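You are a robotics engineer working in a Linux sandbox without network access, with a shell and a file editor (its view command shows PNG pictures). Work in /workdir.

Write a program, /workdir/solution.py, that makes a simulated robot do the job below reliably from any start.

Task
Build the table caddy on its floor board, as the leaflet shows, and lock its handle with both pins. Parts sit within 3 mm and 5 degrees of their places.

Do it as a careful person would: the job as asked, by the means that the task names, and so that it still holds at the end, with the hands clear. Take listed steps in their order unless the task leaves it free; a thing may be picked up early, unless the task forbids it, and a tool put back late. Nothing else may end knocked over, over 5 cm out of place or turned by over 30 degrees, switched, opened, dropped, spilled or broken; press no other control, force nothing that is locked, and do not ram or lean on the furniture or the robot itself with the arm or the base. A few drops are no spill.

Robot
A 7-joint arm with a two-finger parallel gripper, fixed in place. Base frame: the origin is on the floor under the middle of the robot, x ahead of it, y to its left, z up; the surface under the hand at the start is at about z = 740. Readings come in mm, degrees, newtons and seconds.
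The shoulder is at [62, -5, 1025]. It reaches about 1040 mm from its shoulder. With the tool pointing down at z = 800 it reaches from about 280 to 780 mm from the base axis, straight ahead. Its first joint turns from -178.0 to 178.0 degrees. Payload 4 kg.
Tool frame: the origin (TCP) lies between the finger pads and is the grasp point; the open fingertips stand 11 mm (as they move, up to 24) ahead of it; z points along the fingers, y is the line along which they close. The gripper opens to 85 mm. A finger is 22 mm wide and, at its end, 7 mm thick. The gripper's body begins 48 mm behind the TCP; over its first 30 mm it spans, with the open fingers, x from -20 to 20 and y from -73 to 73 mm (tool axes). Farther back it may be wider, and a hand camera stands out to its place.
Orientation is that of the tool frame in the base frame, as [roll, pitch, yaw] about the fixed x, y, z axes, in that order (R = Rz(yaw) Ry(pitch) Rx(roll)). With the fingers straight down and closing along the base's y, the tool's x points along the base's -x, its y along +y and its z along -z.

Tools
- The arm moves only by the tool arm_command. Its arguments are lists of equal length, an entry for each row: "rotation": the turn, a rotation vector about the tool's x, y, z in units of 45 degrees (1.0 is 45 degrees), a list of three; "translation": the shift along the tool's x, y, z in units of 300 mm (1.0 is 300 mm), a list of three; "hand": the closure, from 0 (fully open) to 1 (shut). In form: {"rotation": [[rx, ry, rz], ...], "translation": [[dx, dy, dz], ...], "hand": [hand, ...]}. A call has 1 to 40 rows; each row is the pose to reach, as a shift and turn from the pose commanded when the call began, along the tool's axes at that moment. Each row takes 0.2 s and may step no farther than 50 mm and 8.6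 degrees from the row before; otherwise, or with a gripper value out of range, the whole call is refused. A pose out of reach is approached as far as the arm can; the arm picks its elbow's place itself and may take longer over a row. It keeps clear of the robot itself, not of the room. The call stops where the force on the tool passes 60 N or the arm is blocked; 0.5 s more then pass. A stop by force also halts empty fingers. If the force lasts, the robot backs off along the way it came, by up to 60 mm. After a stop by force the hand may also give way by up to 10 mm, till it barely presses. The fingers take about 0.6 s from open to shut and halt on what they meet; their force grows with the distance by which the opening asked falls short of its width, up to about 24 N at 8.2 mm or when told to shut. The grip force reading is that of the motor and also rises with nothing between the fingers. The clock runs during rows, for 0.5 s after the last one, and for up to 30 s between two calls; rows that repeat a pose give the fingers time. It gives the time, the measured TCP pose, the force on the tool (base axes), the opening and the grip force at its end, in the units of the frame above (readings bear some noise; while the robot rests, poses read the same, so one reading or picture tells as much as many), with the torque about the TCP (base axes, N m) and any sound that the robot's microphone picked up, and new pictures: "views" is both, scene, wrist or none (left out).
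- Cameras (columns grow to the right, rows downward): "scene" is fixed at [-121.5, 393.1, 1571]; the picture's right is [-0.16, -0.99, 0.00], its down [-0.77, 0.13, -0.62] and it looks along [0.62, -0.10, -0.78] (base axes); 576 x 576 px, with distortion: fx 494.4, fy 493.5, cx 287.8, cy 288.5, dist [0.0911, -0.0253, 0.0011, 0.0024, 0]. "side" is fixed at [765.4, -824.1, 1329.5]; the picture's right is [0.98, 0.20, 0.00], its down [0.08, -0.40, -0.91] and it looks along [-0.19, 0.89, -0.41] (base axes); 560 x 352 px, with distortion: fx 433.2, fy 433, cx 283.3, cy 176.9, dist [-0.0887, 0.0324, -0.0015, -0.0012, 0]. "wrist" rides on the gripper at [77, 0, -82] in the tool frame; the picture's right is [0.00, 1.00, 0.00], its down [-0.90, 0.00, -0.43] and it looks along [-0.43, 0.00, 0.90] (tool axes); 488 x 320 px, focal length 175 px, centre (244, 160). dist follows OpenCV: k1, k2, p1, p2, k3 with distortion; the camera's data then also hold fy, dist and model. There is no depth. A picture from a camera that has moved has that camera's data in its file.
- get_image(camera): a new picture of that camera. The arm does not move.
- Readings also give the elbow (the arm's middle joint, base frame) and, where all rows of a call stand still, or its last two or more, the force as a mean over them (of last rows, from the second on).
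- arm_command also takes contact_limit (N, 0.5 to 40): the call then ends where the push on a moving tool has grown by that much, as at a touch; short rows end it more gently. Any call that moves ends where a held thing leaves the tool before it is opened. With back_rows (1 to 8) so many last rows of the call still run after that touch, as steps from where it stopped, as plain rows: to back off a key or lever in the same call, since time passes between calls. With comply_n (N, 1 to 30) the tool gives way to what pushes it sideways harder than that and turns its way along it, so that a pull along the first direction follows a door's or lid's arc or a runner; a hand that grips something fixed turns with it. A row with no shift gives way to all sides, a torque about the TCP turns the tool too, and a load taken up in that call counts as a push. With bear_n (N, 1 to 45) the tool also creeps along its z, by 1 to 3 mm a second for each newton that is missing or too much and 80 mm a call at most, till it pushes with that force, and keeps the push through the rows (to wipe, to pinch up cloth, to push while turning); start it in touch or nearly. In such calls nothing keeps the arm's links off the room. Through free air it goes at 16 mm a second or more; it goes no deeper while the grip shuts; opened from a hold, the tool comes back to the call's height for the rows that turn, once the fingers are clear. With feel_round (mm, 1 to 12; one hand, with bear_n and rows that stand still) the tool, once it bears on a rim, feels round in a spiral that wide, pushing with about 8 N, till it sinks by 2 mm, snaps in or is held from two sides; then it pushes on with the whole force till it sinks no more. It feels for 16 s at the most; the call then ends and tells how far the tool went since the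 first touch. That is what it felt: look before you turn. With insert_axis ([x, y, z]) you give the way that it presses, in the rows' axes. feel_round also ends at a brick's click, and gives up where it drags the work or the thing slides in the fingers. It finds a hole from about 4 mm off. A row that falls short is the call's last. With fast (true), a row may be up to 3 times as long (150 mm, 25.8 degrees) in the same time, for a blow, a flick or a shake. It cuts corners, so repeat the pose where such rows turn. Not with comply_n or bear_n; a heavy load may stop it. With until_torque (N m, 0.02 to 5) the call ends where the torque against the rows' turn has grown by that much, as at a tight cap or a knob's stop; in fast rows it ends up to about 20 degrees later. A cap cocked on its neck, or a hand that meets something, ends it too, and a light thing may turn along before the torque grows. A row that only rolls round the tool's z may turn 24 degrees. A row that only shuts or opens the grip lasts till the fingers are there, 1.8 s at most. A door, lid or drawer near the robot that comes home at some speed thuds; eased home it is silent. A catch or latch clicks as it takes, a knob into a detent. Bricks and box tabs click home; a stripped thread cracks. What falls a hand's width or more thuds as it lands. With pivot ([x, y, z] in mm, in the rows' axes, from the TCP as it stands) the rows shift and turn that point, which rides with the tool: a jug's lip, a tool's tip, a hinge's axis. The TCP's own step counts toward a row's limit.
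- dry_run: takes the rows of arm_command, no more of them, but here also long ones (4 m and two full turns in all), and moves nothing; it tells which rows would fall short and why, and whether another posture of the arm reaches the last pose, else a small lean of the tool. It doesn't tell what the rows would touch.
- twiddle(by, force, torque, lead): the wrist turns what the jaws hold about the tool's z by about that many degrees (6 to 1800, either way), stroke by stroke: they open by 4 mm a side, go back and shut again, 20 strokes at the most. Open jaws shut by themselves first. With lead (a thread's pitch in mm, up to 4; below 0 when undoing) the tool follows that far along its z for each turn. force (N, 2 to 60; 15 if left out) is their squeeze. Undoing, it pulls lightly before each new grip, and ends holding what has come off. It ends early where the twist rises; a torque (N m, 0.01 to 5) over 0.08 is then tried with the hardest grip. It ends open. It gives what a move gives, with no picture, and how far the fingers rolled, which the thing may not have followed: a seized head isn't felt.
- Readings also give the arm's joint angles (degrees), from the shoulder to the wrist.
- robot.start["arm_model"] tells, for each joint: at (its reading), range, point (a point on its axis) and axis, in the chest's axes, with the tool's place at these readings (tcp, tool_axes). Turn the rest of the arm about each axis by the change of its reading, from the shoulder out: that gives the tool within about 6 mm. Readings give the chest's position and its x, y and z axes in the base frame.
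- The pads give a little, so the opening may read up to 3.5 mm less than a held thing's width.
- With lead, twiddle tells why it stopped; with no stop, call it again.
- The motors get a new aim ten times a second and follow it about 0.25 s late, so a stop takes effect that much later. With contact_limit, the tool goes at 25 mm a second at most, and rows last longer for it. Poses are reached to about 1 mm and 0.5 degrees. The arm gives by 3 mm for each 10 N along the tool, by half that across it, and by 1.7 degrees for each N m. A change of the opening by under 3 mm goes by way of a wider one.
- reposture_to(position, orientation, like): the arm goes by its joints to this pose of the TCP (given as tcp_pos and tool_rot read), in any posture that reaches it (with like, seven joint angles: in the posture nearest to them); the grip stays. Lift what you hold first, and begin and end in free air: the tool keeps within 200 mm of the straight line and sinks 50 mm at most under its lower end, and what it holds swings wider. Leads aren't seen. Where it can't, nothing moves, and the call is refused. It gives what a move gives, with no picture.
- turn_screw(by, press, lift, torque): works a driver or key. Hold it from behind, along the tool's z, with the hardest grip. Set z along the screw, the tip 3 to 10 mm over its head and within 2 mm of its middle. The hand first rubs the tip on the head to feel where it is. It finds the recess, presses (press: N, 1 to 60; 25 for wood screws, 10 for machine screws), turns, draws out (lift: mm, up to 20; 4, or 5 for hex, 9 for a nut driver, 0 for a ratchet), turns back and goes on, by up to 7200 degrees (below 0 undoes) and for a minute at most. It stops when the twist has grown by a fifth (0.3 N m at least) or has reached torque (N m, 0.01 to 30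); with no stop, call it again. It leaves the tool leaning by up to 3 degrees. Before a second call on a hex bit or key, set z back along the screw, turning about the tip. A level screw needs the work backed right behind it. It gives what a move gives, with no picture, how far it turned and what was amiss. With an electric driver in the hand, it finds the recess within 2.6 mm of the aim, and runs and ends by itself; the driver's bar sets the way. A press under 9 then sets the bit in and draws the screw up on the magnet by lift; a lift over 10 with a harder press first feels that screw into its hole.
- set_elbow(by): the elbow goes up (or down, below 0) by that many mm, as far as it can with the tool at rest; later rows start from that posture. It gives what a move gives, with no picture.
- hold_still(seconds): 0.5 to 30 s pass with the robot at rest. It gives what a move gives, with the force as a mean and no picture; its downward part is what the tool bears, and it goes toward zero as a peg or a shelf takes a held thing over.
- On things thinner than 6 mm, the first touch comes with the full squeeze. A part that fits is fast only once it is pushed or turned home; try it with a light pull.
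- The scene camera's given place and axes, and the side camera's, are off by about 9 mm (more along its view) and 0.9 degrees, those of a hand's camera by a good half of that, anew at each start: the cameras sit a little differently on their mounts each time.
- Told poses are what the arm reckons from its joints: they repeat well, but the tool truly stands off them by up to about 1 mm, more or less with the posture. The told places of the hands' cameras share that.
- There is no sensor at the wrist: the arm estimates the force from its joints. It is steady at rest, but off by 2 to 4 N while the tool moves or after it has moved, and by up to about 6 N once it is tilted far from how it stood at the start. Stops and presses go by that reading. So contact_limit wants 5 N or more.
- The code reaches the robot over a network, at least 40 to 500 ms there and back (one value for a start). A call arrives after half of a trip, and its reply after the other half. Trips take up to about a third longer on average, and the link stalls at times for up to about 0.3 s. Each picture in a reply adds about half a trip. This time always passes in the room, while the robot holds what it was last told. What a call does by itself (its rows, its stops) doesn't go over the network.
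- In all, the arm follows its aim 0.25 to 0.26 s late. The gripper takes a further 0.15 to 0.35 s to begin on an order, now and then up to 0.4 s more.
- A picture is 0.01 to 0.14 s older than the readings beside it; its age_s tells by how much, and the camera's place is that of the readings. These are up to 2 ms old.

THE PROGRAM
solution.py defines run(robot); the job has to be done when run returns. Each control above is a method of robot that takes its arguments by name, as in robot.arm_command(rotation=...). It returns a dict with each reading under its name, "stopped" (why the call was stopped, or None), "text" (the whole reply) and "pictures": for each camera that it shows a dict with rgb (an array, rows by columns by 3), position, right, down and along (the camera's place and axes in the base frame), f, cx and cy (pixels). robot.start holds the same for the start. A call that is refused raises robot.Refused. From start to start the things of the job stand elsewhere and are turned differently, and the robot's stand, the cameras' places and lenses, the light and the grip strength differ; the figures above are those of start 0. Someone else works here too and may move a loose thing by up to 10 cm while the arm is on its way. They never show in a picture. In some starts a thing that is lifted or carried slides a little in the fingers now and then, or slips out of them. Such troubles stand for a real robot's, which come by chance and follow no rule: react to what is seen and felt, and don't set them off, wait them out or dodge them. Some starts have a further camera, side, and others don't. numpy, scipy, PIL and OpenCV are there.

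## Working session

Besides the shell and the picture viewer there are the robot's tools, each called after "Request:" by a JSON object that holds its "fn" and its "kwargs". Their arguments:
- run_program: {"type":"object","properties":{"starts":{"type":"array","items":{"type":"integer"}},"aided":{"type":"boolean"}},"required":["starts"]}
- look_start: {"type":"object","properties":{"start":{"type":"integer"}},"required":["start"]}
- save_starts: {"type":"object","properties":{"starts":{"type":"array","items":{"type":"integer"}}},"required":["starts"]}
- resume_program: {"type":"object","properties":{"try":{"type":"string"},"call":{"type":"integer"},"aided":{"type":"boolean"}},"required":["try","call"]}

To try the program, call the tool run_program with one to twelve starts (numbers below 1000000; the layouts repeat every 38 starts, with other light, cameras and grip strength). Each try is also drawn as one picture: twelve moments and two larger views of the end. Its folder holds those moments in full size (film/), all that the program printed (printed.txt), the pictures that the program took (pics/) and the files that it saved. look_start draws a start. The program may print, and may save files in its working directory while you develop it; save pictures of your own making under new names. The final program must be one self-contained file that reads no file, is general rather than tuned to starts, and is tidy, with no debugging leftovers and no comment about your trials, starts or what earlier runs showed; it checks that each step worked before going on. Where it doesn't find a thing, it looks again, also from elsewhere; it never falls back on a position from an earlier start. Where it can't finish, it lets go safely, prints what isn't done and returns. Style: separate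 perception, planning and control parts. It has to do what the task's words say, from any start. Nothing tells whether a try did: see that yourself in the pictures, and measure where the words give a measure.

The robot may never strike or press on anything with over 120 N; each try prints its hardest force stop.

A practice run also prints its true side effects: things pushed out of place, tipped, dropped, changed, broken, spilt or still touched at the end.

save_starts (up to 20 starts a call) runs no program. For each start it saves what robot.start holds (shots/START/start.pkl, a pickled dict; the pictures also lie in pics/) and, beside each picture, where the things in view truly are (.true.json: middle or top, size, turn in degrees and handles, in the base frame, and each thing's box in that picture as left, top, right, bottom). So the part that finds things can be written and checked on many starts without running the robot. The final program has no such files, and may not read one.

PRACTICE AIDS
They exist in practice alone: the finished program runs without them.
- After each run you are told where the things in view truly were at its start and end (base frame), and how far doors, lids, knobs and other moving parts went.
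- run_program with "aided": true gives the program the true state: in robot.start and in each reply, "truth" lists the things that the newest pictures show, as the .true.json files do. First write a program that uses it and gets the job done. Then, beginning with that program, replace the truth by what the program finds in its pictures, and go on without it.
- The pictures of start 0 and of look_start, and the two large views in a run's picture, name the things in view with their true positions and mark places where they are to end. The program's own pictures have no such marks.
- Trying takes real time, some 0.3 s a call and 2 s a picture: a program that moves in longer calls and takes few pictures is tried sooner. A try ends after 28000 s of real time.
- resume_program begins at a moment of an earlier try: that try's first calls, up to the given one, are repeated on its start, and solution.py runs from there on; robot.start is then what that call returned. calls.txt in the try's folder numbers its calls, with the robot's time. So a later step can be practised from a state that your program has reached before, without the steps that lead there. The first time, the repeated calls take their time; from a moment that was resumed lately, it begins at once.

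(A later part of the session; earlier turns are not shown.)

```bash
cd /workdir && cat src/a_models.py src/b_fit.py
```

```text
"""Builds the table caddy: end boards, side rails, divider, handle bar and two pins.

Sections: geometry, models of the parts and of the hand, perception, planning, control, the job.
Lengths are in mm and angles in degrees; a pose is a 4 x 4 matrix in the robot's base frame.
"""
import collections
import contextlib
import functools
import itertools

import cv2
import numpy as np
from scipy.spatial import cKDTree
from scipy.spatial.transform import Rotation

# ======================================================================================
# Geometry
# ======================================================================================

X, Y, Z = np.eye(3)


def turn(vector):
    """Rotation matrix of a rotation vector in degrees."""
    return Rotation.from_rotvec(np.asarray(vector, float), degrees=True).as_matrix()


def turn_vector(matrix):
    return Rotation.from_matrix(matrix).as_rotvec(degrees=True)


def pose(position=(0, 0, 0), rotation=None):
    result = np.eye(4)
    result[:3, 3] = position
    if rotation is not None:
        result[:3, :3] = rotation
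    return result


def flat(x, y, z, yaw=0.0):
    return pose((x, y, z), turn(Z * yaw))


def inverse(frame):
    return pose(-frame[:3, :3].T @ frame[:3, 3], frame[:3, :3].T)


def apply(frame, points):
    return np.asarray(points, float) @ frame[:3, :3].T + frame[:3, 3]


def shifted(frame, offset):
    return pose(frame[:3, 3] + offset, frame[:3, :3])


def unit(vector):
    return vector / np.maximum(np.linalg.norm(vector, axis=-1, keepdims=True), 1e-9)


def bearing(vector):
    return np.degrees(np.arctan2(vector[1], vector[0]))


def wrap(angle):
    return (angle + 180.0) % 360.0 - 180.0


def gap(first, second):
    """Distance and angle between two poses."""
    return (np.linalg.norm(first[:3, 3] - second[:3, 3]),
            np.linalg.norm(turn_vector(first[:3, :3].T @ second[:3, :3])))


def in_pad_plane(change):
    """What is left of a change of pose, in the tool's axes, once flat pads have closed on the thing."""
    return pose(change[:3, 3] * (1, 0, 1), turn(turn_vector(change[:3, :3]) * Y))


class Boxes:
    """A set of oriented boxes, for lines of sight and for clearances."""

    def __init__(self, centre, half, axes):
        self.centre = np.reshape(centre, (-1, 3)).astype(float)
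        self.half = np.reshape(half, (-1, 3)).astype(float)
        self.axes = np.reshape(axes, (-1, 3, 3)).astype(float)

    @staticmethod
    def span(x, y, z):
        limits = np.sort(np.array([x, y, z], float))
        return Boxes(limits.mean(1), (limits[:, 1] - limits[:, 0]) / 2, np.eye(3))

    @staticmethod
    def beam(start, end, side, half_side, half_other, overhang=0.0):
        """A box from one point to another, with one of its cross axes along `side`."""
        start, end = np.asarray(start, float), np.asarray(end, float)
        along = unit(end - start)
        other = unit(np.cross(along, side))
        axes = np.column_stack([np.cross(other, along), other, along])
        return Boxes((start + end) / 2, (half_side, half_other, np.linalg.norm(end - start) / 2 + overhang), axes)

    @staticmethod
    def join(sets):
        sets = list(sets)
        if not sets:
            return Boxes([], [], [])
        return Boxes(*(np.concatenate([getattr(s, name) for s in sets]) for name in ("centre", "half", "axes")))

    def subset(self, chosen):
        return Boxes(self.centre[chosen], self.half[chosen], self.axes[chosen])

    def moved(self, frame):
        return Boxes(apply(frame, self.centre), self.half, frame[:3, :3] @ self.axes)

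    def grown(self, margin):
        return Boxes(self.centre, self.half + margin, self.axes)

    def corners(self):
        signs = np.array(list(itertools.product((-1, 1), repeat=3)))
        return (self.centre[:, None] + np.einsum("bij,bkj->bki", self.axes, signs * self.half[:, None])).reshape(-1, 3)

    def distance_to(self, points):
        """Signed distance of each point to the nearest box (negative inside)."""
        excess = np.abs(np.einsum("pbi,bij->pbj", points[:, None] - self.centre, self.axes)) - self.half
        return (np.linalg.norm(np.maximum(excess, 0), axis=2) + np.minimum(excess.max(2), 0)).min(1)

    def hide(self, eye, points):
        """For each point, whether a box lies between it and the eye."""
        hidden = np.zeros(len(points), bool)
        rays = points - eye
        length = np.linalg.norm(rays, axis=1)
        offset = self.centre - eye
        along = offset @ (rays / length[:, None]).T
        radius = np.linalg.norm(self.half, axis=1)[:, None]
        near = ((offset ** 2).sum(1)[:, None] - along ** 2 < radius ** 2) & (along - radius < length)
        box, ray = np.nonzero(near)
        origin = np.einsum("bi,bij->bj", -offset, self.axes)[box]
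        step = np.einsum("ni,nij->nj", rays[ray], self.axes[box])
        step[np.abs(step) < 1e-9] = 1e-9
        first, second = (-self.half[box] - origin) / step, (self.half[box] - origin) / step
        enter, leave = np.minimum(first, second).max(1), np.maximum(first, second).min(1)
        hidden[ray[(enter < leave) & (enter < 1 - 0.5 / length[ray]) & (leave > 0)]] = True
        return hidden

    def clearance(self, other, enough=40.0):
        """A lower bound of the distance between two sets (separating axes), capped at `enough`."""
        offset = other.centre - self.centre[:, None]
        reach = np.linalg.norm(self.half, axis=1)[:, None] + np.linalg.norm(other.half, axis=1)
        i, j = np.nonzero(np.linalg.norm(offset, axis=2) - reach < enough)
        if len(i) == 0:
            return enough
        a, b = self.axes[i].transpose(0, 2, 1), other.axes[j].transpose(0, 2, 1)
        crossed = np.cross(a[:, :, None], b[:, None]).reshape(-1, 9, 3)
        size = np.linalg.norm(crossed, axis=2, keepdims=True)
        axes = np.concatenate([a, b, np.where(size > 0.05, crossed / np.maximum(size, 0.05), a[:, :1])], axis=1)
        apart = (np.abs(axes @ offset[i, j][..., None]) - np.abs(axes @ self.axes[i]) @ self.half[i][..., None]
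                 - np.abs(axes @ other.axes[j]) @ other.half[j][..., None])
        return min(enough, apart.max(1).min())


# ======================================================================================
# Models
# ======================================================================================

TABLE_Z = 740.0
TABLE = Boxes.span((-2000, 2000), (-2000, 2000), (TABLE_Z - 50, TABLE_Z))
SLOT_X = 95.0          # end boards from the middle of the floor
RAIL_Y = 42.0          # side rails from the middle of the floor
RAIL_Z = 42.0          # middle of rails and divider above the floor
HOLE_Z = 145.0         # the handle's axis above the floor
END_TOP = 171.0
TENON = 15.4
PIN_X = 106.0          # pin holes from the middle of the handle bar
PIN_SHANK = 24.0
PIN_HEAD = 32.0
LEAFLET_LEAN = 28.5
LEAFLET_HEIGHT = 301.0


class Shape:
    """A rigid thing: its edges (two ends, two face normals), its solid boxes and its wood."""

    def __init__(self, wood, edges, boxes, twins=()):
        self.wood = wood
        self.edges = np.array(edges, float).reshape(-1, 4, 3)
        self.boxes = Boxes.join(boxes)
        self.twins = [np.eye(4)] + [pose(rotation=turn(axis * 180)) for axis in twins]
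        self.corners = self.boxes.corners()
        self.low, self.high = self.corners.min(0), self.corners.max(0)
        self.middle = (self.low + self.high) / 2
        self.long_axis = np.eye(3)[np.argmax(self.high - self.low)]


def prism_edges(outline, half, frame=np.eye(4)):
    """Edges of an x-z outline (anticlockwise; clockwise for a hole) drawn out along y."""
    points = np.array([(x, 0.0, z) for x, z in outline])
    following = np.roll(points, -1, axis=0)
    normals = unit(np.cross(Y, following - points))
    edges = []
    for i, (a, b, normal) in enumerate(zip(points, following, normals)):
        edges += [(a + side * half * Y, b + side * half * Y, normal, side * Y) for side in (-1, 1)]
        if normal @ normals[i - 1] < 0.9:
            edges.append((a - half * Y, a + half * Y, normal, normals[i - 1]))
    return [(*apply(frame, edge[:2]), *(np.array(edge[2:]) @ frame[:3, :3].T)) for edge in edges]


def post_edges(rings, frame=np.eye(4)):
    """Edges of a stack of rectangles (half x, half y, z), lowest first."""
    signs = np.array([(1, -1), (1, 1), (-1, 1), (-1, -1)])
    points = np.array([[(sx * hx, sy * hy, z) for sx, sy in signs] for hx, hy, z in rings], float)
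    sides = unit(np.cross(np.roll(points, -1, axis=1)[:-1] - points[:-1], points[1:] - points[:-1]))
    faces = np.concatenate([np.tile(-Z, (1, 4, 1)), sides, np.tile(Z, (1, 4, 1))])
    edges = []
    for level, i in itertools.product(range(len(rings)), range(4)):
        edges.append((points[level, i], points[level, (i + 1) % 4], faces[level, i], faces[level + 1, i]))
        if level:
            edges.append((points[level - 1, i], points[level, i], faces[level, i], faces[level, i - 1]))
    return [(*apply(frame, edge[:2]), *(np.array(edge[2:]) @ frame[:3, :3].T)) for edge in edges]


def mirrored(right_half):
    return list(right_half) + [(-x, z) for x, z in reversed(right_half)]


def opening(x, z, half_x, half_z):
    return [(x - half_x, z - half_z), (x - half_x, z + half_z), (x + half_x, z + half_z), (x + half_x, z - half_z)]


def both_sides(x, y, z):
    return [Boxes.span(np.multiply(x, side), y, z) for side in (-1, 1)]


def floor_shape():
    """Origin in the middle of the top face; x is the long way."""
    lying = pose((0, 0, -8), turn(X * 90))
    edges = prism_edges(mirrored([(120, -56), (120, 56)]), 8, lying)
    for side in (-1, 1):
        rim = prism_edges(opening(side * SLOT_X, 0, 6.3, 20.3), 8, lying)
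        edges += [edge for edge in rim if min(edge[0][2], edge[1][2]) > -1]
    z = (-16, 0)
    boxes = [Boxes.span((-88.7, 88.7), (-56, 56), z), Boxes.span((-120, 120), (20.3, 56), z),
             Boxes.span((-120, 120), (-56, -20.3), z), *both_sides((101.3, 120), (-56, 56), z)]
    return Shape("orange", edges, boxes, [Z])


def end_board_shape():
    """Origin in the middle of the shoulder line above the tenon; y is the thickness."""
    outline = mirrored([(20, -TENON), (20, 0), (56, 0), (56, 60), (47.4, 60), (46.35, 59), (46.35, 42), (37.65, 42),
                        (37.65, 59), (36.6, 60), (33, 60), (20, 115), (20, 158), (17, 166), (10, END_TOP)])
    edges = [edge for edge in prism_edges(outline, 6) if max(edge[0][2], edge[1][2]) > -0.1
             and min(edge[0][2], edge[1][2]) > -0.1]
    edges += post_edges([(19, 4.5, -TENON), (20, 6, 1.8 - TENON), (20, 6, 0)])[:-8]
    edges += [(np.array([sx * 20, sy * 6, 1.8 - TENON]), np.array([sx * 20, sy * 6, 0]), sx * X, sy * Y)
              for sx in (-1, 1) for sy in (-1, 1)]
    edges += prism_edges(opening(0, HOLE_Z, 8.5, 8.5), 6)
    y = (-6, 6)
    boxes = [Boxes.span((-20, 20), y, (1.8 - TENON, HOLE_Z - 8.5)), Boxes.span((-19, 19), (-4.5, 4.5), (-TENON, 0)),
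             Boxes.span((-56, 56), y, (0, 42)), Boxes.span((-37.6, 37.6), y, (42, 59.6)),
             Boxes.span((-16.5, 16.5), y, (HOLE_Z + 8.5, 166)), Boxes.span((-10, 10), y, (166, END_TOP)),
             *both_sides((46.4, 56), y, (42, 59.8)), *both_sides((8.5, 20), y, (HOLE_Z - 8.5, 158.5))]
    boxes += [Boxes.beam((side * 26.2, 0, 58.4), (side * 13.2, 0, 113.4), Y, 6, 7) for side in (-1, 1)]
    return Shape("orange", edges, boxes, [Z])


def slat_shape(half_length, notch_x, notch_half, top_notch):
    """A side rail or the divider. Origin in its middle; y is the thickness; the two notches face down."""
    inner, outer = notch_x - notch_half, notch_x + notch_half
    half = [(inner - 1.2, -18), (inner, -16.8), (inner, 0), (outer, 0), (outer, -16.8), (outer + 1.2, -18),
            (half_length, -18), (half_length, 14), (half_length - 4, 18)]
    if top_notch:
        half += [(top_notch + 1.2, 18), (top_notch, 16.8), (top_notch, 0)]
    y = (-4, 4)
    boxes = [Boxes.span((-inner, inner), y, (-18, 0)), *both_sides((outer, half_length), y, (-18, 14)),
             *both_sides((top_notch + 0.6 if top_notch else 0, half_length - 3.8), y, (0, 18))]
    return Shape("pale", prism_edges(mirrored(half), 4), boxes, [Z])


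def bar_shape():
    """Origin in its middle; x is the long way and the pin holes run along z."""
    edges = post_edges([(5.3, 5.3, -124.9), (8, 8, -120), (8, 8, 120), (5.3, 5.3, 124.9)], pose(rotation=turn(Y * 90)))
    for side in (-1, 1):
        rim = prism_edges(opening(side * PIN_X, 0, 3.3, 3.3), 8, pose(rotation=turn(X * 90)))
        edges += [edge for edge in rim if abs(edge[0][2] - edge[1][2]) < 1]
    boxes = [Boxes.span((-120, 120), (-8, 8), (-8, 8)), Boxes.span((-124.9, 124.9), (-5.3, 5.3), (-5.3, 5.3))]
    return Shape("yellow", edges, boxes, [X, Y, Z])


def pin_shape():
    """Origin under the head; y is the thickness. Its edges are rounded, so it looks a little smaller than it is."""
    tip, taper = 0.3 - PIN_SHANK, 4 - PIN_SHANK
    edges = post_edges([(7.5, 3.5, 0.5), (7.5, 3.5, PIN_HEAD - 0.5)])
    edges += [edge for edge in post_edges([(1.4, 1.4, tip), (2.65, 2.65, taper), (2.65, 2.65, 0)])
              if min(edge[0][2], edge[1][2]) < -1]
    boxes = [Boxes.span((-7.5, 7.5), (-3.5, 3.5), (0.5, PIN_HEAD - 0.5)),
             Boxes.span((-2.65, 2.65), (-2.65, 2.65), (taper, 0.5)), Boxes.span((-1.4, 1.4), (-1.4, 1.4), (tip, 0))]
    return Shape("dark", edges, boxes, [Z])


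def parts_board_shape(holders, pockets=()):
    """Origin in the middle of the board's top.

    Holders are blocks (x, y, half x, half y, height); `pockets` has the half sizes of the first ones' hollows.
    """
    edges = post_edges([(105, 135, -9), (105, 135, 0)])
    boxes = [Boxes.span((-105, 105), (-135, 135), (-9, 0))]
    for (x, y, half_x, half_y, height), pocket in itertools.zip_longest(holders, pockets):
        edges += post_edges([(half_x, half_y, 0), (half_x, half_y, height)], pose((x, y, 0)))[4:]
        walls = [Boxes.span((-half_x, half_x), (-half_y, half_y), (0, height))]
        if pocket:
            walls = both_sides((pocket[0], half_x), (-half_y, half_y), (0, height))
            walls += [Boxes.span((-half_x, half_x), (side * pocket[1], side * half_y), (0, height)) for side in (-1, 1)]
        boxes.append(Boxes.join(walls).moved(pose((x, y, 0))))
    return Shape("board", edges, boxes)


def leaflet_shape():
    """Origin in the middle of the sheet's lower edge; the sheet leans back toward +y."""
    leaning = pose(rotation=turn(X * -LEAFLET_LEAN))
    edges = post_edges([(210, 0.5, 0), (210, 0.5, LEAFLET_HEIGHT)], leaning)
    edges = [edge for edge in edges if min(apply(inverse(leaning), edge[:2])[:, 1]) < 0]
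    return Shape("paper", edges, [Boxes.span((-210, 210), (-0.5, 0.5), (0, LEAFLET_HEIGHT)).moved(leaning)])


FLOOR = floor_shape()
END_BOARD = end_board_shape()
RAIL = slat_shape(116, SLOT_X, 6.35, 4.35)
DIVIDER = slat_shape(56, RAIL_Y, 4.35, 0)
BAR = bar_shape()
PIN = pin_shape()
LEAFLET = leaflet_shape()
< truncated lines 330-392 >
...s((0, 0, -150), (36, 36, 50), turn(Z * yaw)), Boxes((0, 0, -280), (43, 43, 80), turn(Z * yaw))]
    for side in (-1, 1):
        joint, heel = (0, side * (inner + 7), tip - 43), (0, side * (inner + 25), tip - 50)
        knuckle = (0, side * (56 + 22 * share - 15 * share ** 2), -65 - 23 * share)
        boxes += [Boxes.beam((0, side * 12.7, -76), joint, X, 18, 6, 4), Boxes.beam(joint, heel, X, 14, 6, 3),
                  Boxes.beam(heel, knuckle, X, 14, 6.5, 6), Boxes.beam((0, side * 31, -84), knuckle, X, 8, 9)]
    return Boxes.join(boxes)


def hand_boxes(width):
    return Boxes.join([finger_boxes(width), palm_boxes(width)])


# ======================================================================================
# Perception
# ======================================================================================

class Body:
    """A thing in the room. Its pose is kept relative to the thing that it sits in, if any."""

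    def __init__(self, name, shape, local=None, parent=None):
        self.name, self.shape, self.parent = name, shape, parent
        self.local = np.eye(4) if local is None else local
        self.anchor = self.local        # where it was set down; its play in a socket is reckoned from there

    @property
    def pose(self):
        return self.parent.pose @ self.local if self.parent else self.local

    def put(self, frame, parent=None):
        self.parent = parent
        self.local = self.anchor = inverse(parent.pose) @ frame if parent else frame

    def boxes(self):
        return self.shape.boxes.moved(self.pose)

    def middle(self):
        return apply(self.pose, self.shape.middle)

    def lineage(self):
        return [self] + (self.parent.lineage() if self.parent else [])


class View:
    """A picture with its camera. `mount` is a Body whose pose corrects the camera's told place."""

    def __init__(self, name, picture, mount, robot_boxes):
        self.name, self.mount, self.robot_boxes = name, mount, robot_boxes
        self.rgb = np.asarray(picture["rgb"])
        self.image = self.rgb.astype(np.float32)
        axes = np.column_stack([picture["right"], picture["down"], picture["along"]])
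        self.told = pose(picture["position"], Rotation.from_matrix(axes).as_matrix())
        self.focal = np.array([picture["f"], picture.get("fy") or picture["f"]], float)
        self.centre = np.array([picture["cx"], picture["cy"]], float) - 0.5    # told from the first pixel's corner
        self.distortion = np.array(picture["dist"], float) if picture.get("dist") is not None else np.zeros(5)
        self.size = np.array(self.rgb.shape[1::-1])
        self.slack = Body("slack", None)

    @property
    def pose(self):
        return self.told @ self.mount.local @ self.slack.local

    def project(self, points):
        """Pixel places (far outside for what is behind or beside the camera) and camera coordinates."""
        local = apply(inverse(self.pose), points)
        plane = local[..., :2] / np.maximum(local[..., 2:], 1.0)
        x, y = plane[..., 0], plane[..., 1]
        k1, k2, p1, p2, k3 = self.distortion
        r2 = x * x + y * y
        scale = 1 + r2 * (k1 + r2 * (k2 + r2 * k3))
        bent = np.stack([x * scale + 2 * p1 * x * y + p2 * (r2 + 2 * x * x),
                         y * scale + p1 * (r2 + 2 * y * y) + 2 * p2 * x * y], axis=-1)
        outside = (local[..., 2] < 15) | (r2 > 1.4 * np.sum((self.size / 2 / self.focal) ** 2))
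        return np.where(outside[..., None], -1e4, bent * self.focal + self.centre), local

    def shows(self, pixels, margin=3):
        return np.all((pixels >= margin) & (pixels <= self.size - 1 - margin), axis=-1)

    def sees(self, points, solids):
        """Which points lie in the picture with nothing in front of them."""
        seen = self.shows(self.project(points)[0])
        seen[seen] = ~Boxes.join([solids, self.robot_boxes]).hide(self.pose[:3, 3], points[seen])
        return seen


def lookup(image, pixels):
    """Bilinear values of an image at an (n, m, 2) array of pixel places."""
    pixels = pixels.astype(np.float32)
    blocks = [cv2.remap(image, pixels[i:i + 30000], None, cv2.INTER_LINEAR, borderMode=cv2.BORDER_REPLICATE)
              for i in range(0, len(pixels), 30000)]
    return np.concatenate(blocks)


class EdgeSamples:
    """Points on the edges of some bodies that a view should show."""

    def __init__(self, view, bodies, solids, spacing=3.0):
        self.view, self.bodies = view, bodies
        eye = view.pose[:3, 3]
        columns = []
        for index, body in enumerate(bodies):
            edges = body.shape.edges
            local_eye = apply(inverse(body.pose), eye)
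            middles = edges[:, :2].mean(1)
            facing = np.einsum("eki,ei->ek", edges[:, 2:], unit(local_eye - middles))
            along = edges[:, 1] - edges[:, 0]
            sight = middles - local_eye
            pixels = view.focal[0] * np.linalg.norm(np.cross(along, unit(sight)), axis=1) / np.linalg.norm(sight, axis=1)
            counts = np.where((facing.max(1) > 0) & (pixels > 2.5), np.clip(pixels / spacing, 1, 70), 0).astype(int)
            edge = np.repeat(np.arange(len(edges)), counts)
            rank = np.arange(len(edge)) - np.repeat(np.cumsum(counts) - counts, counts)
            inset = np.minimum(0.8 / pixels[edge], 0.3)
            share = inset + (1 - 2 * inset) * (rank + 0.5) / counts[edge]
            points = edges[edge, 0] + share[:, None] * along[edge]
            lifted = apply(body.pose, points + 0.15 * unit(edges[edge, 2] + edges[edge, 3]))
            keep = view.sees(lifted, solids) if len(edge) else np.zeros(0, bool)
            columns.append((np.full(keep.sum(), index), edge[keep] + 1000 * index, points[keep],
                            unit(along[edge[keep]]), facing[edge[keep]].min(1) < 0.03))
        self.owner, self.edge, self.points, self.directions, self.outline = (np.concatenate(c) for c in zip(*columns))
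        self.count = len(self.owner)
        if self.count:
            self.place()
            crowding = self.nearest_parallel()
            self.blur = np.minimum(crowding, 3.5 - crowding).clip(0)
            _, edge, members = np.unique(self.edge, return_inverse=True, return_counts=True)
            self.shared_variance = members[edge] * (0.12 + 0.45 * self.blur) ** 2    # one edge's samples err alike

    def place(self):
        frames = np.array([body.pose for body in self.bodies])[self.owner]
        self.world = np.einsum("nij,nj->ni", frames[:, :3, :3], self.points) + frames[:, :3, 3]
        self.pixels, self.local = self.view.project(self.world)
        ahead = self.view.project(self.world + 0.2 * np.einsum("nij,nj->ni", frames[:, :3, :3], self.directions))[0]
        self.tangent = unit(ahead - self.pixels)
        self.normal = self.tangent[:, ::-1] * (-1, 1)

    def nearest_parallel(self):
        """Pixels from each sample to the next edge beside it; close edges blur into one."""
        pairs = cKDTree(self.pixels).query_pairs(5.0, output_type="ndarray")
        i, j = np.concatenate([pairs, pairs[:, ::-1]]).T
        offset = self.pixels[j] - self.pixels[i]
        beside = ((self.edge[i] != self.edge[j]) & (np.abs(np.sum(self.tangent[i] * self.tangent[j], axis=1)) > 0.9)
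                  & (np.abs(np.sum(offset * self.tangent[i], axis=1)) < 2.2))
        distance = np.full(self.count, 9.0)
        np.minimum.at(distance, i[beside], np.abs(np.sum(offset * self.normal[i], axis=1))[beside])
        return distance

    def profile(self, reach):
        """Places along each sample's normal, half a pixel apart, with the picture's slope and contrast there."""
        self.place()
        steps = np.arange(-np.ceil(reach) - 2, np.ceil(reach) + 2.01, 0.5)
        line = self.pixels[:, None] + steps[:, None] * self.normal[:, None]
        colours = sum(lookup(self.view.image, line + shift * self.tangent[:, None]) for shift in (-1, 0, 1)) / 3
        slope = np.linalg.norm(colours[:, 3:] - colours[:, :-3], axis=2)
        level = (colours[:, 1:-2].mean(2) + colours[:, 2:-1].mean(2)) / 2
        return (steps[3:] + steps[:-3]) / 2, slope, slope / (level + 40)

    def measure(self, reach):
        """Offset along the normal to the likeliest edge in the picture, and that edge's contrast."""
        places, slope, contrast = self.profile(reach)
        places, middle, contrast = places[1:-1], slope[:, 1:-1], contrast[:, 1:-1]
        peak = (middle >= slope[:, :-2]) & (middle > slope[:, 2:]) & (np.abs(places) <= reach + 0.25)
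        merit = np.where(peak, np.minimum(contrast, 0.35) * np.exp(-0.8 * (places / reach) ** 2), 0)
        best, rows = merit.argmax(1), np.arange(self.count)
        left, top, right = (slope[rows, best + k] for k in range(3))
        offset = places[best] + 0.25 * (right - left) / np.maximum(2 * top - left - right, 1e-6)
        return offset, np.where(merit[rows, best] > 0, contrast[rows, best], 0.0)

    def jacobian(self, unknowns):
        """Pixels along each sample's normal for each mm and degree that the unknown bodies and cameras move."""
        x, y, z = self.local.T
        scaled = self.normal * self.view.focal / z[:, None]
        pull = np.column_stack([scaled, -(scaled[:, 0] * x + scaled[:, 1] * y) / z]) @ self.view.pose[:3, :3].T
        movers = [(mover, mover.pose, 1, self.owner == i) for i, body in enumerate(self.bodies) for mover in body.lineage()]
        movers += [(mover, self.view.pose, -1, slice(None)) for mover in (self.view.mount, self.view.slack)]
        rows = np.zeros((self.count, len(unknowns), 6))
        for mover, frame, sign, which in movers:
            if mover in unknowns:
                moment = np.cross(self.world[which] - frame[:3, 3], pull[which]) * np.radians(1)
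                rows[which, unknowns.index(mover)] = sign * np.hstack([pull[which] @ frame[:3, :3], moment @ frame[:3, :3]])
        return rows.reshape(self.count, -1)


def spread(shift, angle):
    """Standard deviations of a pose along and about its own three axes."""
    return np.concatenate([np.broadcast_to(shift, 3), np.broadcast_to(angle, 3)]).astype(float)


def solids_of(bodies):
    return Boxes.join(body.boxes() for body in bodies).grown(-0.05)


def visible_edges(views, bodies, everything):
    solids = solids_of(everything)
    return [samples for samples in (EdgeSamples(view, bodies, solids) for view in views) if samples.count]


def move_by(unknowns, step):
    for body, change in zip(unknowns, step.reshape(-1, 6)):
        body.local = body.local @ pose(change[:3], turn(change[3:]))


def search_edges(views, tracked, everything, freedom):
    """Tries thousands of moves of the bodies in `freedom` (Body: spread) and makes the one that hits most edges."""
    unknowns, deviation = list(freedom), np.concatenate(list(freedom.values()))
    samples = visible_edges(views, tracked, everything)
    if not samples:
        return
    random, reach = np.random.default_rng(0), 40
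    rows = np.concatenate([s.jacobian(unknowns) for s in samples]) * deviation
    strength = np.concatenate([np.minimum(s.profile(reach)[2] / 0.2, 1) * (0.5 + 0.5 * s.outline[:, None]) for s in samples])
    chosen = random.permutation(np.nonzero(np.linalg.norm(rows, axis=1) > 0.5)[0])[:500]
    if len(chosen) < 6:
        return
    rows, strength = rows[chosen], strength[chosen].astype(np.float32)
    trials = np.vstack([np.zeros(len(deviation)), 1.3 * random.normal(size=(4000, len(deviation)))])
    for pixels in (5.0, 3.0, 2.0, 1.2, 0.7, 0.4):
        blurred = cv2.GaussianBlur(strength, (41, 1), max(pixels, 1.0))
        columns = np.clip(np.round(2 * trials @ rows.T + strength.shape[1] // 2).astype(int), 0, strength.shape[1] - 1)
        merit = blurred[np.arange(len(rows)), columns].mean(1) - 0.003 * np.sum(trials ** 2, axis=1)
        best = trials[np.argsort(-merit)[:40]]
        shape = np.linalg.inv(rows.T @ rows / len(rows) / (0.6 * pixels) ** 2 + 6 * np.eye(len(deviation)))
        noise = random.normal(size=(1600, len(deviation))) @ np.linalg.cholesky(shape).T
        trials = np.vstack([best, np.repeat(best, 40, axis=0) + noise])
    move_by(unknowns, best[0] * deviation)


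def fit_edges(views, tracked, everything, freedom, search=False, reaches=(3, 2, 1.3)):
    """Moves the bodies and cameras in `freedom` (Body: spread) till the tracked edges lie on those in the pictures.

    Returns the remaining standard deviations of each of them.
    """
    unknowns = list(freedom)
    prior = [body.local.copy() for body in unknowns]
    stiffness = np.concatenate(list(freedom.values())) ** -2.0
    normal_matrix = np.diag(stiffness)
    if search:
        search_edges(views, tracked, everything, freedom)
    for reach in reaches:
        samples = visible_edges(views, tracked, everything)
        for _ in range(2 if samples else 0):
            offsets, contrast = np.concatenate([s.measure(reach) for s in samples], axis=1)
            rows = np.concatenate([s.jacobian(unknowns) for s in samples])
            variance = (0.15 + 0.02 / np.maximum(contrast, 1e-3)) ** 2 + np.concatenate([s.shared_variance for s in samples])
            changes = [inverse(start) @ body.local for start, body in zip(prior, unknowns)]
            drift = np.concatenate([np.r_[c[:3, 3], turn_vector(c[:3, :3])] for c in changes])
            step = np.zeros(len(stiffness))
            for width in (1.0, 0.5, 0.3, 0.3):
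                weights = (contrast > 0.04) / variance / (1 + ((offsets - rows @ step) / (width * reach)) ** 2) ** 2
                normal_matrix = rows.T @ (rows * weights[:, None]) + np.diag(stiffness)
                step = np.linalg.solve(normal_matrix, rows.T @ (weights * offsets) - stiffness * drift)
            move_by(unknowns, step)
    return dict(zip(unknowns, np.sqrt(np.diag(np.linalg.inv(normal_matrix))).reshape(-1, 6)))


def edge_mask(view, bodies):
    """1 where an edge of these bodies runs through the picture, else 0."""
    mask = np.zeros(view.rgb.shape[:2], np.float32)
    for samples in visible_edges([view], bodies, bodies) if bodies else []:
        strokes = samples.pixels[:, None] + np.array([[-1.5], [1.5]]) * samples.tangent[:, None]
        cv2.polylines(mask, np.round(strokes).astype(np.int32), False, 1)
    return cv2.GaussianBlur(mask, (3, 3), 0)


def edge_support(views, bodies, everything, masks=None):
    """The share of these bodies' outlines that the pictures confirm, and how many points were tried.

    `masks` gives, for each view, the edges that other things account for; these prove nothing.
    """
    found = tried = 0
    for samples in visible_edges(views, bodies, everything):
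        offset, contrast = samples.measure(1.5)
        telling = samples.outline & (lookup(masks[samples.view], samples.pixels[None])[0] < 0.3 if masks else True)
        found += np.sum((np.clip(contrast / 0.08, 0, 1) * (np.abs(offset) < 0.8 + 0.5 * samples.blur))[telling])
        tried += np.sum(telling)
    return found / max(tried, 1), tried
```

```bash
cd /workdir && sed -n 328,404p src/a_models.py; cat src/c_find.py
```

```text
PIN = pin_shape()
LEAFLET = leaflet_shape()
END_KIT = parts_board_shape([(-60, 45, 18.9, 33, 17.9), (5, 45, 18.9, 33, 17.9), (70, -60, 11.7, 11.7, 26),
                             (70, 20, 11.7, 11.7, 26), (-30, -93.8, 20, 4, 12), (-30, -76.2, 20, 4, 12)],
                            [(6.9, 21), (6.9, 21), (3.7, 3.7), (3.7, 3.7)])
RAIL_KIT = parts_board_shape([(x + side * 8.8, y, 4, 12, 12) for x in (15, 73) for y in (-60, 60) for side in (-1, 1)])
KITS = {"end kit": END_KIT, "rail kit": RAIL_KIT}

# Each part: its shape, the board that it is delivered on and its place there.
PARTS = {
    "end board 1": (END_BOARD, "end kit", flat(5, 45, 17.9, 90)),
    "end board 2": (END_BOARD, "end kit", flat(-60, 45, 17.9, 90)),
    "side rail 1": (RAIL, "rail kit", flat(15, 0, 18, 90)),
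    "side rail 2": (RAIL, "rail kit", flat(73, 0, 18, 90)),
    "divider": (DIVIDER, "end kit", flat(-30, -85, 18, 0)),
    "pin 1": (PIN, "end kit", flat(70, -60, 26, 90)),
    "pin 2": (PIN, "end kit", flat(70, 20, 26, 90)),
}

HOLDER_DEPTH = {END_BOARD: TENON, RAIL: 12.0, DIVIDER: 12.0, PIN: PIN_SHANK}

# Slots in which a slat can stand on end: the board, the slot's foot, its depth and how far the slat may lean in it.
STANDS = [*(("end kit", flat(x, 45, 0, 90), 18.0, 13) for x in (-60, 5)), ("end kit", flat(-30, -85, 0), 12.0, 5),
          *(("rail kit", flat(x, y, 0, 90), 12.0, 5) for x in (15, 73) for y in (-60, 60))]

# Where the leaflet puts the parts: the pins in the handle bar's frame, the others in the floor board's.
SEATS = {
    END_BOARD: [flat(x, 0, 0, 90) for x in (-SLOT_X, SLOT_X)],
    RAIL: [flat(0, y, RAIL_Z) for y in (-RAIL_Y, RAIL_Y)],
    DIVIDER: [flat(0, 0, RAIL_Z, 90)],
    BAR: [flat(0, 0, HOLE_Z)],
    PIN: [flat(x, 0, 8, 90) for x in (-PIN_X, PIN_X)],
}
SEAT_DEPTH = {END_BOARD: TENON, RAIL: 36.0, DIVIDER: 36.0, PIN: PIN_SHANK}

FULL_OPENING = 85.0
HAND_CAMERA = np.array([77.0, 0.0, -82.0])


def fingertip(width):
    """How far the fingertips stand ahead of the TCP at this opening."""
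    return np.sqrt(57.15 ** 2 - (width / 2 - 5.7) ** 2) - 32.9


@functools.lru_cache(64)
def finger_boxes(width):
    """The two pads with their backs, in the tool frame."""
    tip, inner = fingertip(width), width / 2
    boxes = []
    for side in (-1, 1):
        y = side * np.array([inner, inner + 6.5])
        boxes += [Boxes.span((-11, 11), y, (tip - 37.5, tip - 2.5)), Boxes.span((-8.5, 8.5), y, (tip - 3, tip)),
                  Boxes.span((-7.5, 7.5), side * np.array([inner + 6.5, inner + 13.5]), (tip - 45, tip - 6))]
    return Boxes.join(boxes)


@functools.lru_cache(64)
def palm_boxes(width):
    """The finger links, the gripper's body, its cameras and the wrist, in the tool frame."""
    tip, inner, share = fingertip(width), width / 2, width / FULL_OPENING
    boxes = [Boxes.span((-20, 20), (-24, 24), (-70, -48.5)), Boxes.span((-20, 20), (-43, 43), (-102, -64)),
             Boxes.span((-56, -34), (-18, 18), (-122, -83)), Boxes.span((35, 82), (-46, 46), (-170, -136)),
             Boxes((84, 0, -97), (13, 14, 13), turn(Y * -25.4)), Boxes.beam((35, 0, -122), (72, 0, -107), Y, 8, 5)]
    for yaw in (0, 45):
        boxes += [Boxes((0, 0, -150), (36, 36, 50), turn(Z * yaw)), Boxes((0, 0, -280), (43, 43, 80), turn(Z * yaw))]
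    for side in (-1, 1):
        joint, heel = (0, side * (inner + 7), tip - 43), (0, side * (inner + 25), tip - 50)
        knuckle = (0, side * (56 + 22 * share - 15 * share ** 2), -65 - 23 * share)
        boxes += [Boxes.beam((0, side * 12.7, -76), joint, X, 18, 6, 4), Boxes.beam(joint, heel, X, 14, 6, 3),
                  Boxes.beam(heel, knuckle, X, 14, 6.5, 6), Boxes.beam((0, side * 31, -84), knuckle, X, 8, 9)]
    return Boxes.join(boxes)


def hand_boxes(width):
    return Boxes.join([finger_boxes(width), palm_boxes(width)])


LOOK_ALIKES = {"orange": ["orange", "paper", "dark"], "dark": ["dark"], "pale": ["pale", "yellow", "paper"],
               "yellow": ["pale", "yellow", "paper"]}


def colour_features(view):
    """Warmth (red over blue), brightness and redness (red over what the warmth accounts for) of each pixel, in logs."""
    red, green, blue = np.log(cv2.GaussianBlur(view.image, (0, 0), 0.7) + 4).transpose(2, 0, 1)
    return red - blue, (red + green + blue) / 3, cv2.GaussianBlur(red - 1.92 * green + 0.92 * blue, (0, 0), 0.8)


def usual_colour(view):
    """The colour features of the table, which fills most of the middle of a distant picture."""
    rows, columns = (slice(n // 5, n - n // 5) for n in view.rgb.shape[:2])
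    return tuple(np.median(feature[rows, columns]) for feature in colour_features(view))


@functools.lru_cache(32)
def wood_likeness(view, wood, usual):
    """For each pixel, from 0 to about 1, how much it looks like this wood."""
    warmth, brightness, redness = (feature - level for feature, level in zip(colour_features(view), usual))
    if wood == "orange":
        return np.clip((warmth - 0.15) / 0.35, 0, 1)
    if wood == "dark":
        return np.clip((redness - 0.02) / 0.09, 0, 1.5) * np.clip((0.2 - brightness) / 0.4, 0, 1)
    if wood == "paper":
        return np.clip((0.03 - warmth) / 0.15, 0, 1) * np.clip((brightness + 0.3) / 0.4, 0, 1)
    if wood == "lit":       # the top faces of the pale and the yellow parts
        return np.clip((brightness + 0.3) / 0.5, 0, 2.5) * np.clip((0.55 - warmth) / 0.2, 0, 1)
    yellowness = (-0.008 - cv2.GaussianBlur(redness, (0, 0), 1.0)) / 0.04
    return np.clip(yellowness + np.clip(brightness / 1.2, 0, 0.5), 0, 1) * np.clip((0.62 - warmth) / 0.15, 0, 1)


def uncovered(view, boxes):
    """1 where none of the boxes shows in the picture, else 0."""
    mask = np.ones(view.rgb.shape[:2], np.float32)
    for corners in view.project(boxes.corners())[0].reshape(-1, 8, 2):
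        corners = corners[corners[:, 0] > -5e3]
        if len(corners) > 2:
            cv2.fillConvexPoly(mask, cv2.convexHull(np.round(corners).astype(np.int32)), 0)
    return mask


def probes(shape, frame, count=60):
    """Points on the most telling face of a shape, and points just around that face."""
    axes = frame[:3, :3] @ shape.boxes.axes[0]
    corners = shape.corners @ shape.boxes.axes[0]
    low, high = corners.min(0), corners.max(0)
    normal = np.argmax((1 if shape.wood in ("orange", "paper") else np.abs(axes[2])) / (high - low))
    border = np.clip(0.08 * np.median(high - low), 6, 16)
    ranges = [np.arange(a - border + 1, b + border, max(2.0, border / 3)) for a, b in zip(low, high)]
    ranges[normal] = [high[normal] if axes[2, normal] > 0 else low[normal]]
    grid = np.stack(np.meshgrid(*ranges), axis=-1).reshape(-1, 3)
    distance = shape.boxes.distance_to(grid @ shape.boxes.axes[0].T)
    points = grid @ axes.T + frame[:3, 3]
    random = np.random.default_rng(0)
    return [random.permutation(points[chosen])[:count] for chosen in (distance < 0.5, distance > border / 2)]


def propose(views, usual, members, seed, centre, radius, covers, count, headings=(0, 360)):
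    """The likeliest poses of a rigid group, found by its colours.

    `members` lists (shape, pose in the group); `seed` is the group's pose at x = y = 0 before it is turned about
    the vertical within `headings`; `covers` are boxes whose pixels say nothing. Returns (score, pose), best first.
    """
    cell, level_step = 4.0, 4.0
    points, weights, woods = [], [], []
    for shape, local in members:
        for sign, group in zip((1, -1), probes(shape, seed @ local, 120 // len(members))):
            points += list(group)
            weights += [sign / len(group) / len(members)] * len(group)
            woods += ["lit" if shape.wood in ("pale", "yellow") else shape.wood] * len(group)
    points = np.array(points)
    extent = np.linalg.norm(points[:, :2], axis=1).max()
    pad, size = int(extent / cell) + 2, 2 * int(radius / cell) + 1
    ticks = cell * (np.arange(size + 2 * pad) - pad - size // 2)
    ground = np.stack(np.meshgrid(centre[0] + ticks, centre[1] + ticks, indexing="ij"), axis=-1)
    if np.ptp(points[:, 2]) > 60:
        level_step = 12.0
    keys = [(wood, level_step * round(z / level_step)) for wood, z in zip(woods, points[:, 2])]
    masks = [uncovered(view, Boxes.join([covers, view.robot_boxes])) for view in views]
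    pictures = {wood: [np.dstack([wood_likeness(view, wood, usual[view.name]) * mask, mask])
                       for view, mask in zip(views, masks)] for wood in set(woods)}
    plans = {}
    for wood, z in set(keys):
        total = np.zeros(ground.shape, np.float32)
        for view, picture in zip(views, pictures[wood]):
            pixels = view.project(np.dstack([ground, np.full(ground.shape[:2], z)]))[0].astype(np.float32)
            total += cv2.remap(picture, pixels, None, cv2.INTER_LINEAR)
        plans[wood, z] = (total[..., 0] + 0.04) / (total[..., 1] + 0.1)
    yaws = np.arange(*headings, 360 / np.clip(extent, 24, 120))
    scores = np.zeros((len(yaws), size, size), np.float32)
    for score, yaw in zip(scores, yaws):
        cells = np.round(points @ turn(Z * yaw).T / cell).astype(int) + pad
        for (i, j, _), key, weight in zip(cells, keys, weights):
            score += np.float32(weight) * plans[key][i:i + size, j:j + size]
    found = []
    for _ in range(count):
        k, i, j = np.unravel_index(scores.argmax(), scores.shape)
        found.append((scores[k, i, j], flat(*ground[i + pad, j + pad], 0, yaws[k]) @ seed))
        scores[np.abs(wrap(yaws - yaws[k])) < 20, max(i - 5, 0):i + 6, max(j - 5, 0):j + 6] = -1
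    return found


def render(view, things):
    """The depth of the table and the known things at each pixel, and which wood shows there."""
    pixels = np.dstack(np.meshgrid(*map(np.arange, view.size))).astype(np.float32)
    matrix = np.vstack([np.column_stack([np.diag(view.focal), view.centre]), Z])
    plane = cv2.undistortPoints(pixels.reshape(-1, 1, 2), matrix, view.distortion).reshape(pixels.shape)
    rays, eye = plane @ view.pose[:3, :2].T + view.pose[:3, 2], view.pose[:3, 3]
    depth = (TABLE_Z - eye[2]) / np.minimum(rays[..., 2], -0.01)
    woods = np.full(depth.shape, "table", "U6")
    for thing in things:
        boxes = thing.boxes()
        outlines = view.project(boxes.corners())[0].reshape(-1, 8, 2)
        for centre, half, axes, outline in zip(boxes.centre, boxes.half, boxes.axes, outlines):
            if outline.min() < -5e3 < outline.max():
                outline = np.array([(0, 0), view.size])
            (left, top), (right, bottom) = np.clip([outline.min(0) - 2, outline.max(0) + 3], 0, view.size).astype(int)
            window = np.s_[top:bottom, left:right]
            limits = (np.array([-half, half]) - (eye - centre) @ axes)[:, None, None] / (rays[window] @ axes + 1e-12)
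            enter, leave = limits.min(0).max(2), limits.max(0).min(2)
            hit = (0 < enter) & (enter < leave) & (enter < depth[window])
            depth[window][hit], woods[window][hit] = enter[hit], thing.shape.wood
    return depth, woods


class Votes:
    """Where a picture shows a wood that the known things do not account for (1), or shows that it is not there (-1)."""

    def __init__(self, view, things, wood, usual):
        self.view, (self.depth, woods) = view, render(view, things)
        clear = uncovered(view, view.robot_boxes)
        corners = Boxes.join(thing.boxes() for thing in things).corners() * (1, 1, 0) + TABLE_Z * Z
        among = view.project(np.random.default_rng(0).choice(corners, (2, 1500)).mean(0))[0]
        columns, rows = among[view.shows(among)].astype(int).T
        table = (woods[rows, columns] == "table") & (clear[rows, columns] > 0)
        if table.sum() > 30:
            usual = tuple(np.median(feature[rows[table], columns[table]]) for feature in colour_features(view))
        alike = cv2.dilate(np.isin(woods, LOOK_ALIKES[wood]).astype(np.uint8), np.ones((4, 4)))
        likeness, smooth = wood_likeness(view, wood, usual), cv2.GaussianBlur(view.image, (0, 0), 0.8)
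        slope = np.hypot(*(np.linalg.norm(np.gradient(smooth, axis=axis), axis=2) for axis in (0, 1)))
        strange = cv2.dilate(likeness, np.ones((3, 3))) * (cv2.dilate(edge_mask(view, things), np.ones((3, 3))) < 0.2)
        edges = np.clip(slope / (smooth.mean(2) + 40) / 0.05 - 0.5, 0, 1) * np.minimum(strange, 1) * clear
        self.edges = cv2.GaussianBlur(cv2.dilate(edges, np.ones((2, 2))), (0, 0), 1.2)
        self.faces = np.minimum(2 * likeness - 1, 1 - alike) * clear

    def at(self, points, votes):
        """The votes for these points; 0 for those that the picture does not show."""
        pixels, local = self.view.project(points)
        columns, rows = np.moveaxis(np.clip(np.round(pixels), 0, self.view.size - 1).astype(int), -1, 0)
        return votes[rows, columns] * (self.view.shows(pixels, 0) & (local[..., 2] < self.depth[rows, columns] + 5))


class Evidence:
    """What the colours in some pictures say of a lost part."""

    def __init__(self, views, things, shape, usual):
        self.shape, names = shape, [view.name for view in views]
        self.voters = [Votes(view, things, shape.wood, usual[view.name]) for view in views]
        self.weights = [1.0 if name == "wrist" else 1 / names.count(name) for name in names]

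    def hull(self, points):
        """For each point, how clearly several pictures show the part's wood there."""
        votes = np.array([weight * voter.at(points, np.minimum(voter.faces + voter.edges, 1))
                          for voter, weight in zip(self.voters, self.weights)])
        return np.maximum(votes.sum(0) + np.minimum(votes, 0).sum(0) - 1.05, 0)

    def covered(self, middles, rotations):
        """For each pose, how much of that wood the part covers, less what else it covers; about 1 at best."""
        points, facing, rim = (vectors @ rotations.transpose(0, 2, 1) for vectors in skin_of(self.shape))
        points, rim = points + middles[:, None], rim + middles[:, None]
        total = 0
        for voter, weight in zip(self.voters, self.weights):
            shown = np.maximum(np.einsum("nki,ni->nk", facing, unit(voter.view.pose[:3, 3] - middles)), 0)
            total += weight * (4 * np.mean(shown * voter.at(points, voter.faces), axis=1) + voter.at(rim, voter.edges).mean(1))
        return total / sum(self.weights) - 0.03 * np.maximum(TABLE_Z - 3 - points[..., 2].min(1), 0)


@functools.cache
def skin_of(shape, count=140):
    """Points spread evenly over a shape's surface, their normals, and points along its edges; all from its middle."""
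    random, boxes = np.random.default_rng(0), shape.boxes
    areas = boxes.half.prod(1, keepdims=True) / boxes.half
    box, axis = np.divmod(random.choice(areas.size, 4000, p=areas.ravel() / areas.sum()), 3)
    normals = np.eye(3)[axis] * random.choice((-1, 1), (4000, 1))
    local = np.where(normals, normals, random.uniform(-1, 1, (4000, 3))) * boxes.half[box]
    points, normals = (np.einsum("nij,nj->ni", boxes.axes[box], vectors) for vectors in (local, normals))
    points += boxes.centre[box]
    outer = boxes.distance_to(points + normals) > 0.7
    points, normals, chosen = points[outer], normals[outer], [0]
    distance = np.full(len(points), np.inf)
    while len(chosen) < count:
        last = chosen[-1]
        distance = np.minimum(distance, np.linalg.norm(points - points[last], axis=1) + 40 * (normals @ normals[last] < -0.5))
        chosen.append(distance.argmax())
    lengths = np.linalg.norm(shape.edges[:, 1] - shape.edges[:, 0], axis=1)
    edge, share = np.divmod(np.interp(np.linspace(0, lengths.sum(), count // 2, False), np.cumsum([0, *lengths]), range(len(lengths) + 1)), 1)
    ends = shape.edges[edge.astype(int)]
    return points[chosen] - shape.middle, normals[chosen], ends[:, 0] + share[:, None] * (ends[:, 1] - ends[:, 0]) - shape.middle


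def search_poses(evidence, centre, radius, count):
    """The poses, however tilted, in which a lost part covers most of the wood that is unaccounted for.

    They start out along lines between points that several pictures vote for.
    """
    random, shape = np.random.default_rng(0), evidence.shape
    skin, length = skin_of(shape)[0], np.max(shape.high - shape.low)
    cell = max(3.0, radius / 55)
    ticks = np.arange(-radius, radius + 1, cell)
    grid = np.stack(np.meshgrid(centre[0] + ticks, centre[1] + ticks, TABLE_Z + np.arange(3, 200, cell)), axis=-1).reshape(-1, 3)
    chances = evidence.hull(grid) ** 2
    if np.count_nonzero(chances) < 3:
        return []
    hull = grid[random.choice(len(grid), 500, p=chances / chances.sum())] + random.uniform(-cell, cell, (500, 3)) / 2
    pairs = cKDTree(hull).query_pairs(0.9 * length, output_type="ndarray")
    apart = np.linalg.norm(hull[pairs[:, 0]] - hull[pairs[:, 1]], axis=1)
    chances = np.minimum(apart, length / 2) / np.bincount(pairs.ravel())[pairs].sum(1)
    first, second = hull[random.permuted(pairs[random.choice(len(pairs), 6000, p=chances / chances.sum())], axis=1).T]
    along = unit(second - first)
    across = unit(np.cross(along, random.normal(size=along.shape)))
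    rotations = np.roll(np.stack([along, across, np.cross(along, across)], axis=-1), shape.long_axis.argmax(), axis=-1)
    spare = length - np.linalg.norm(second - first, axis=1, keepdims=True)
    middles = (first + second) / 2 + along * spare * random.uniform(-0.5, 0.5, spare.shape)
    scores = evidence.covered(middles, rotations)
    for keep, size in ((120, 0.05), (90, 0.04), (70, 0.03), (50, 0.02), (40, 0.014), (30, 0.01), (30, 0.007), (count, 0)):
        ranks, chosen = scores.copy(), []
        marks = (middles[:, None] + skin[:8] @ rotations.transpose(0, 2, 1)).reshape(len(ranks), -1)
        while len(chosen) < keep:       # the best, but not all at one place
            chosen.append(ranks.argmax())
            ranks -= 1.2 / keep * (np.linalg.norm(middles - middles[chosen[-1]], axis=1) < length / 2)
            ranks[np.linalg.norm(marks - marks[chosen[-1]], axis=1) < 0.2 * length] = -np.inf
        middles, rotations, scores = middles[chosen], rotations[chosen], scores[chosen]
        if size:
            steps = random.normal(size=(2, len(chosen), 24, 3)) * random.uniform(0.3, 1.3, (2, len(chosen), 24, 1)) * size
            steps[:, :, 0] = 0
            turns = Rotation.from_rotvec((steps[1] * (2.5 + 8 * shape.long_axis)).reshape(-1, 3)).as_matrix()
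            middles = (middles[:, None] + steps[0] * length).reshape(-1, 3)
            rotations = np.repeat(rotations, 24, axis=0) @ turns
            scores = evidence.covered(middles, rotations)
    return [pose(middle, rotation) @ pose(-shape.middle) for middle, rotation in zip(middles, rotations)]
```

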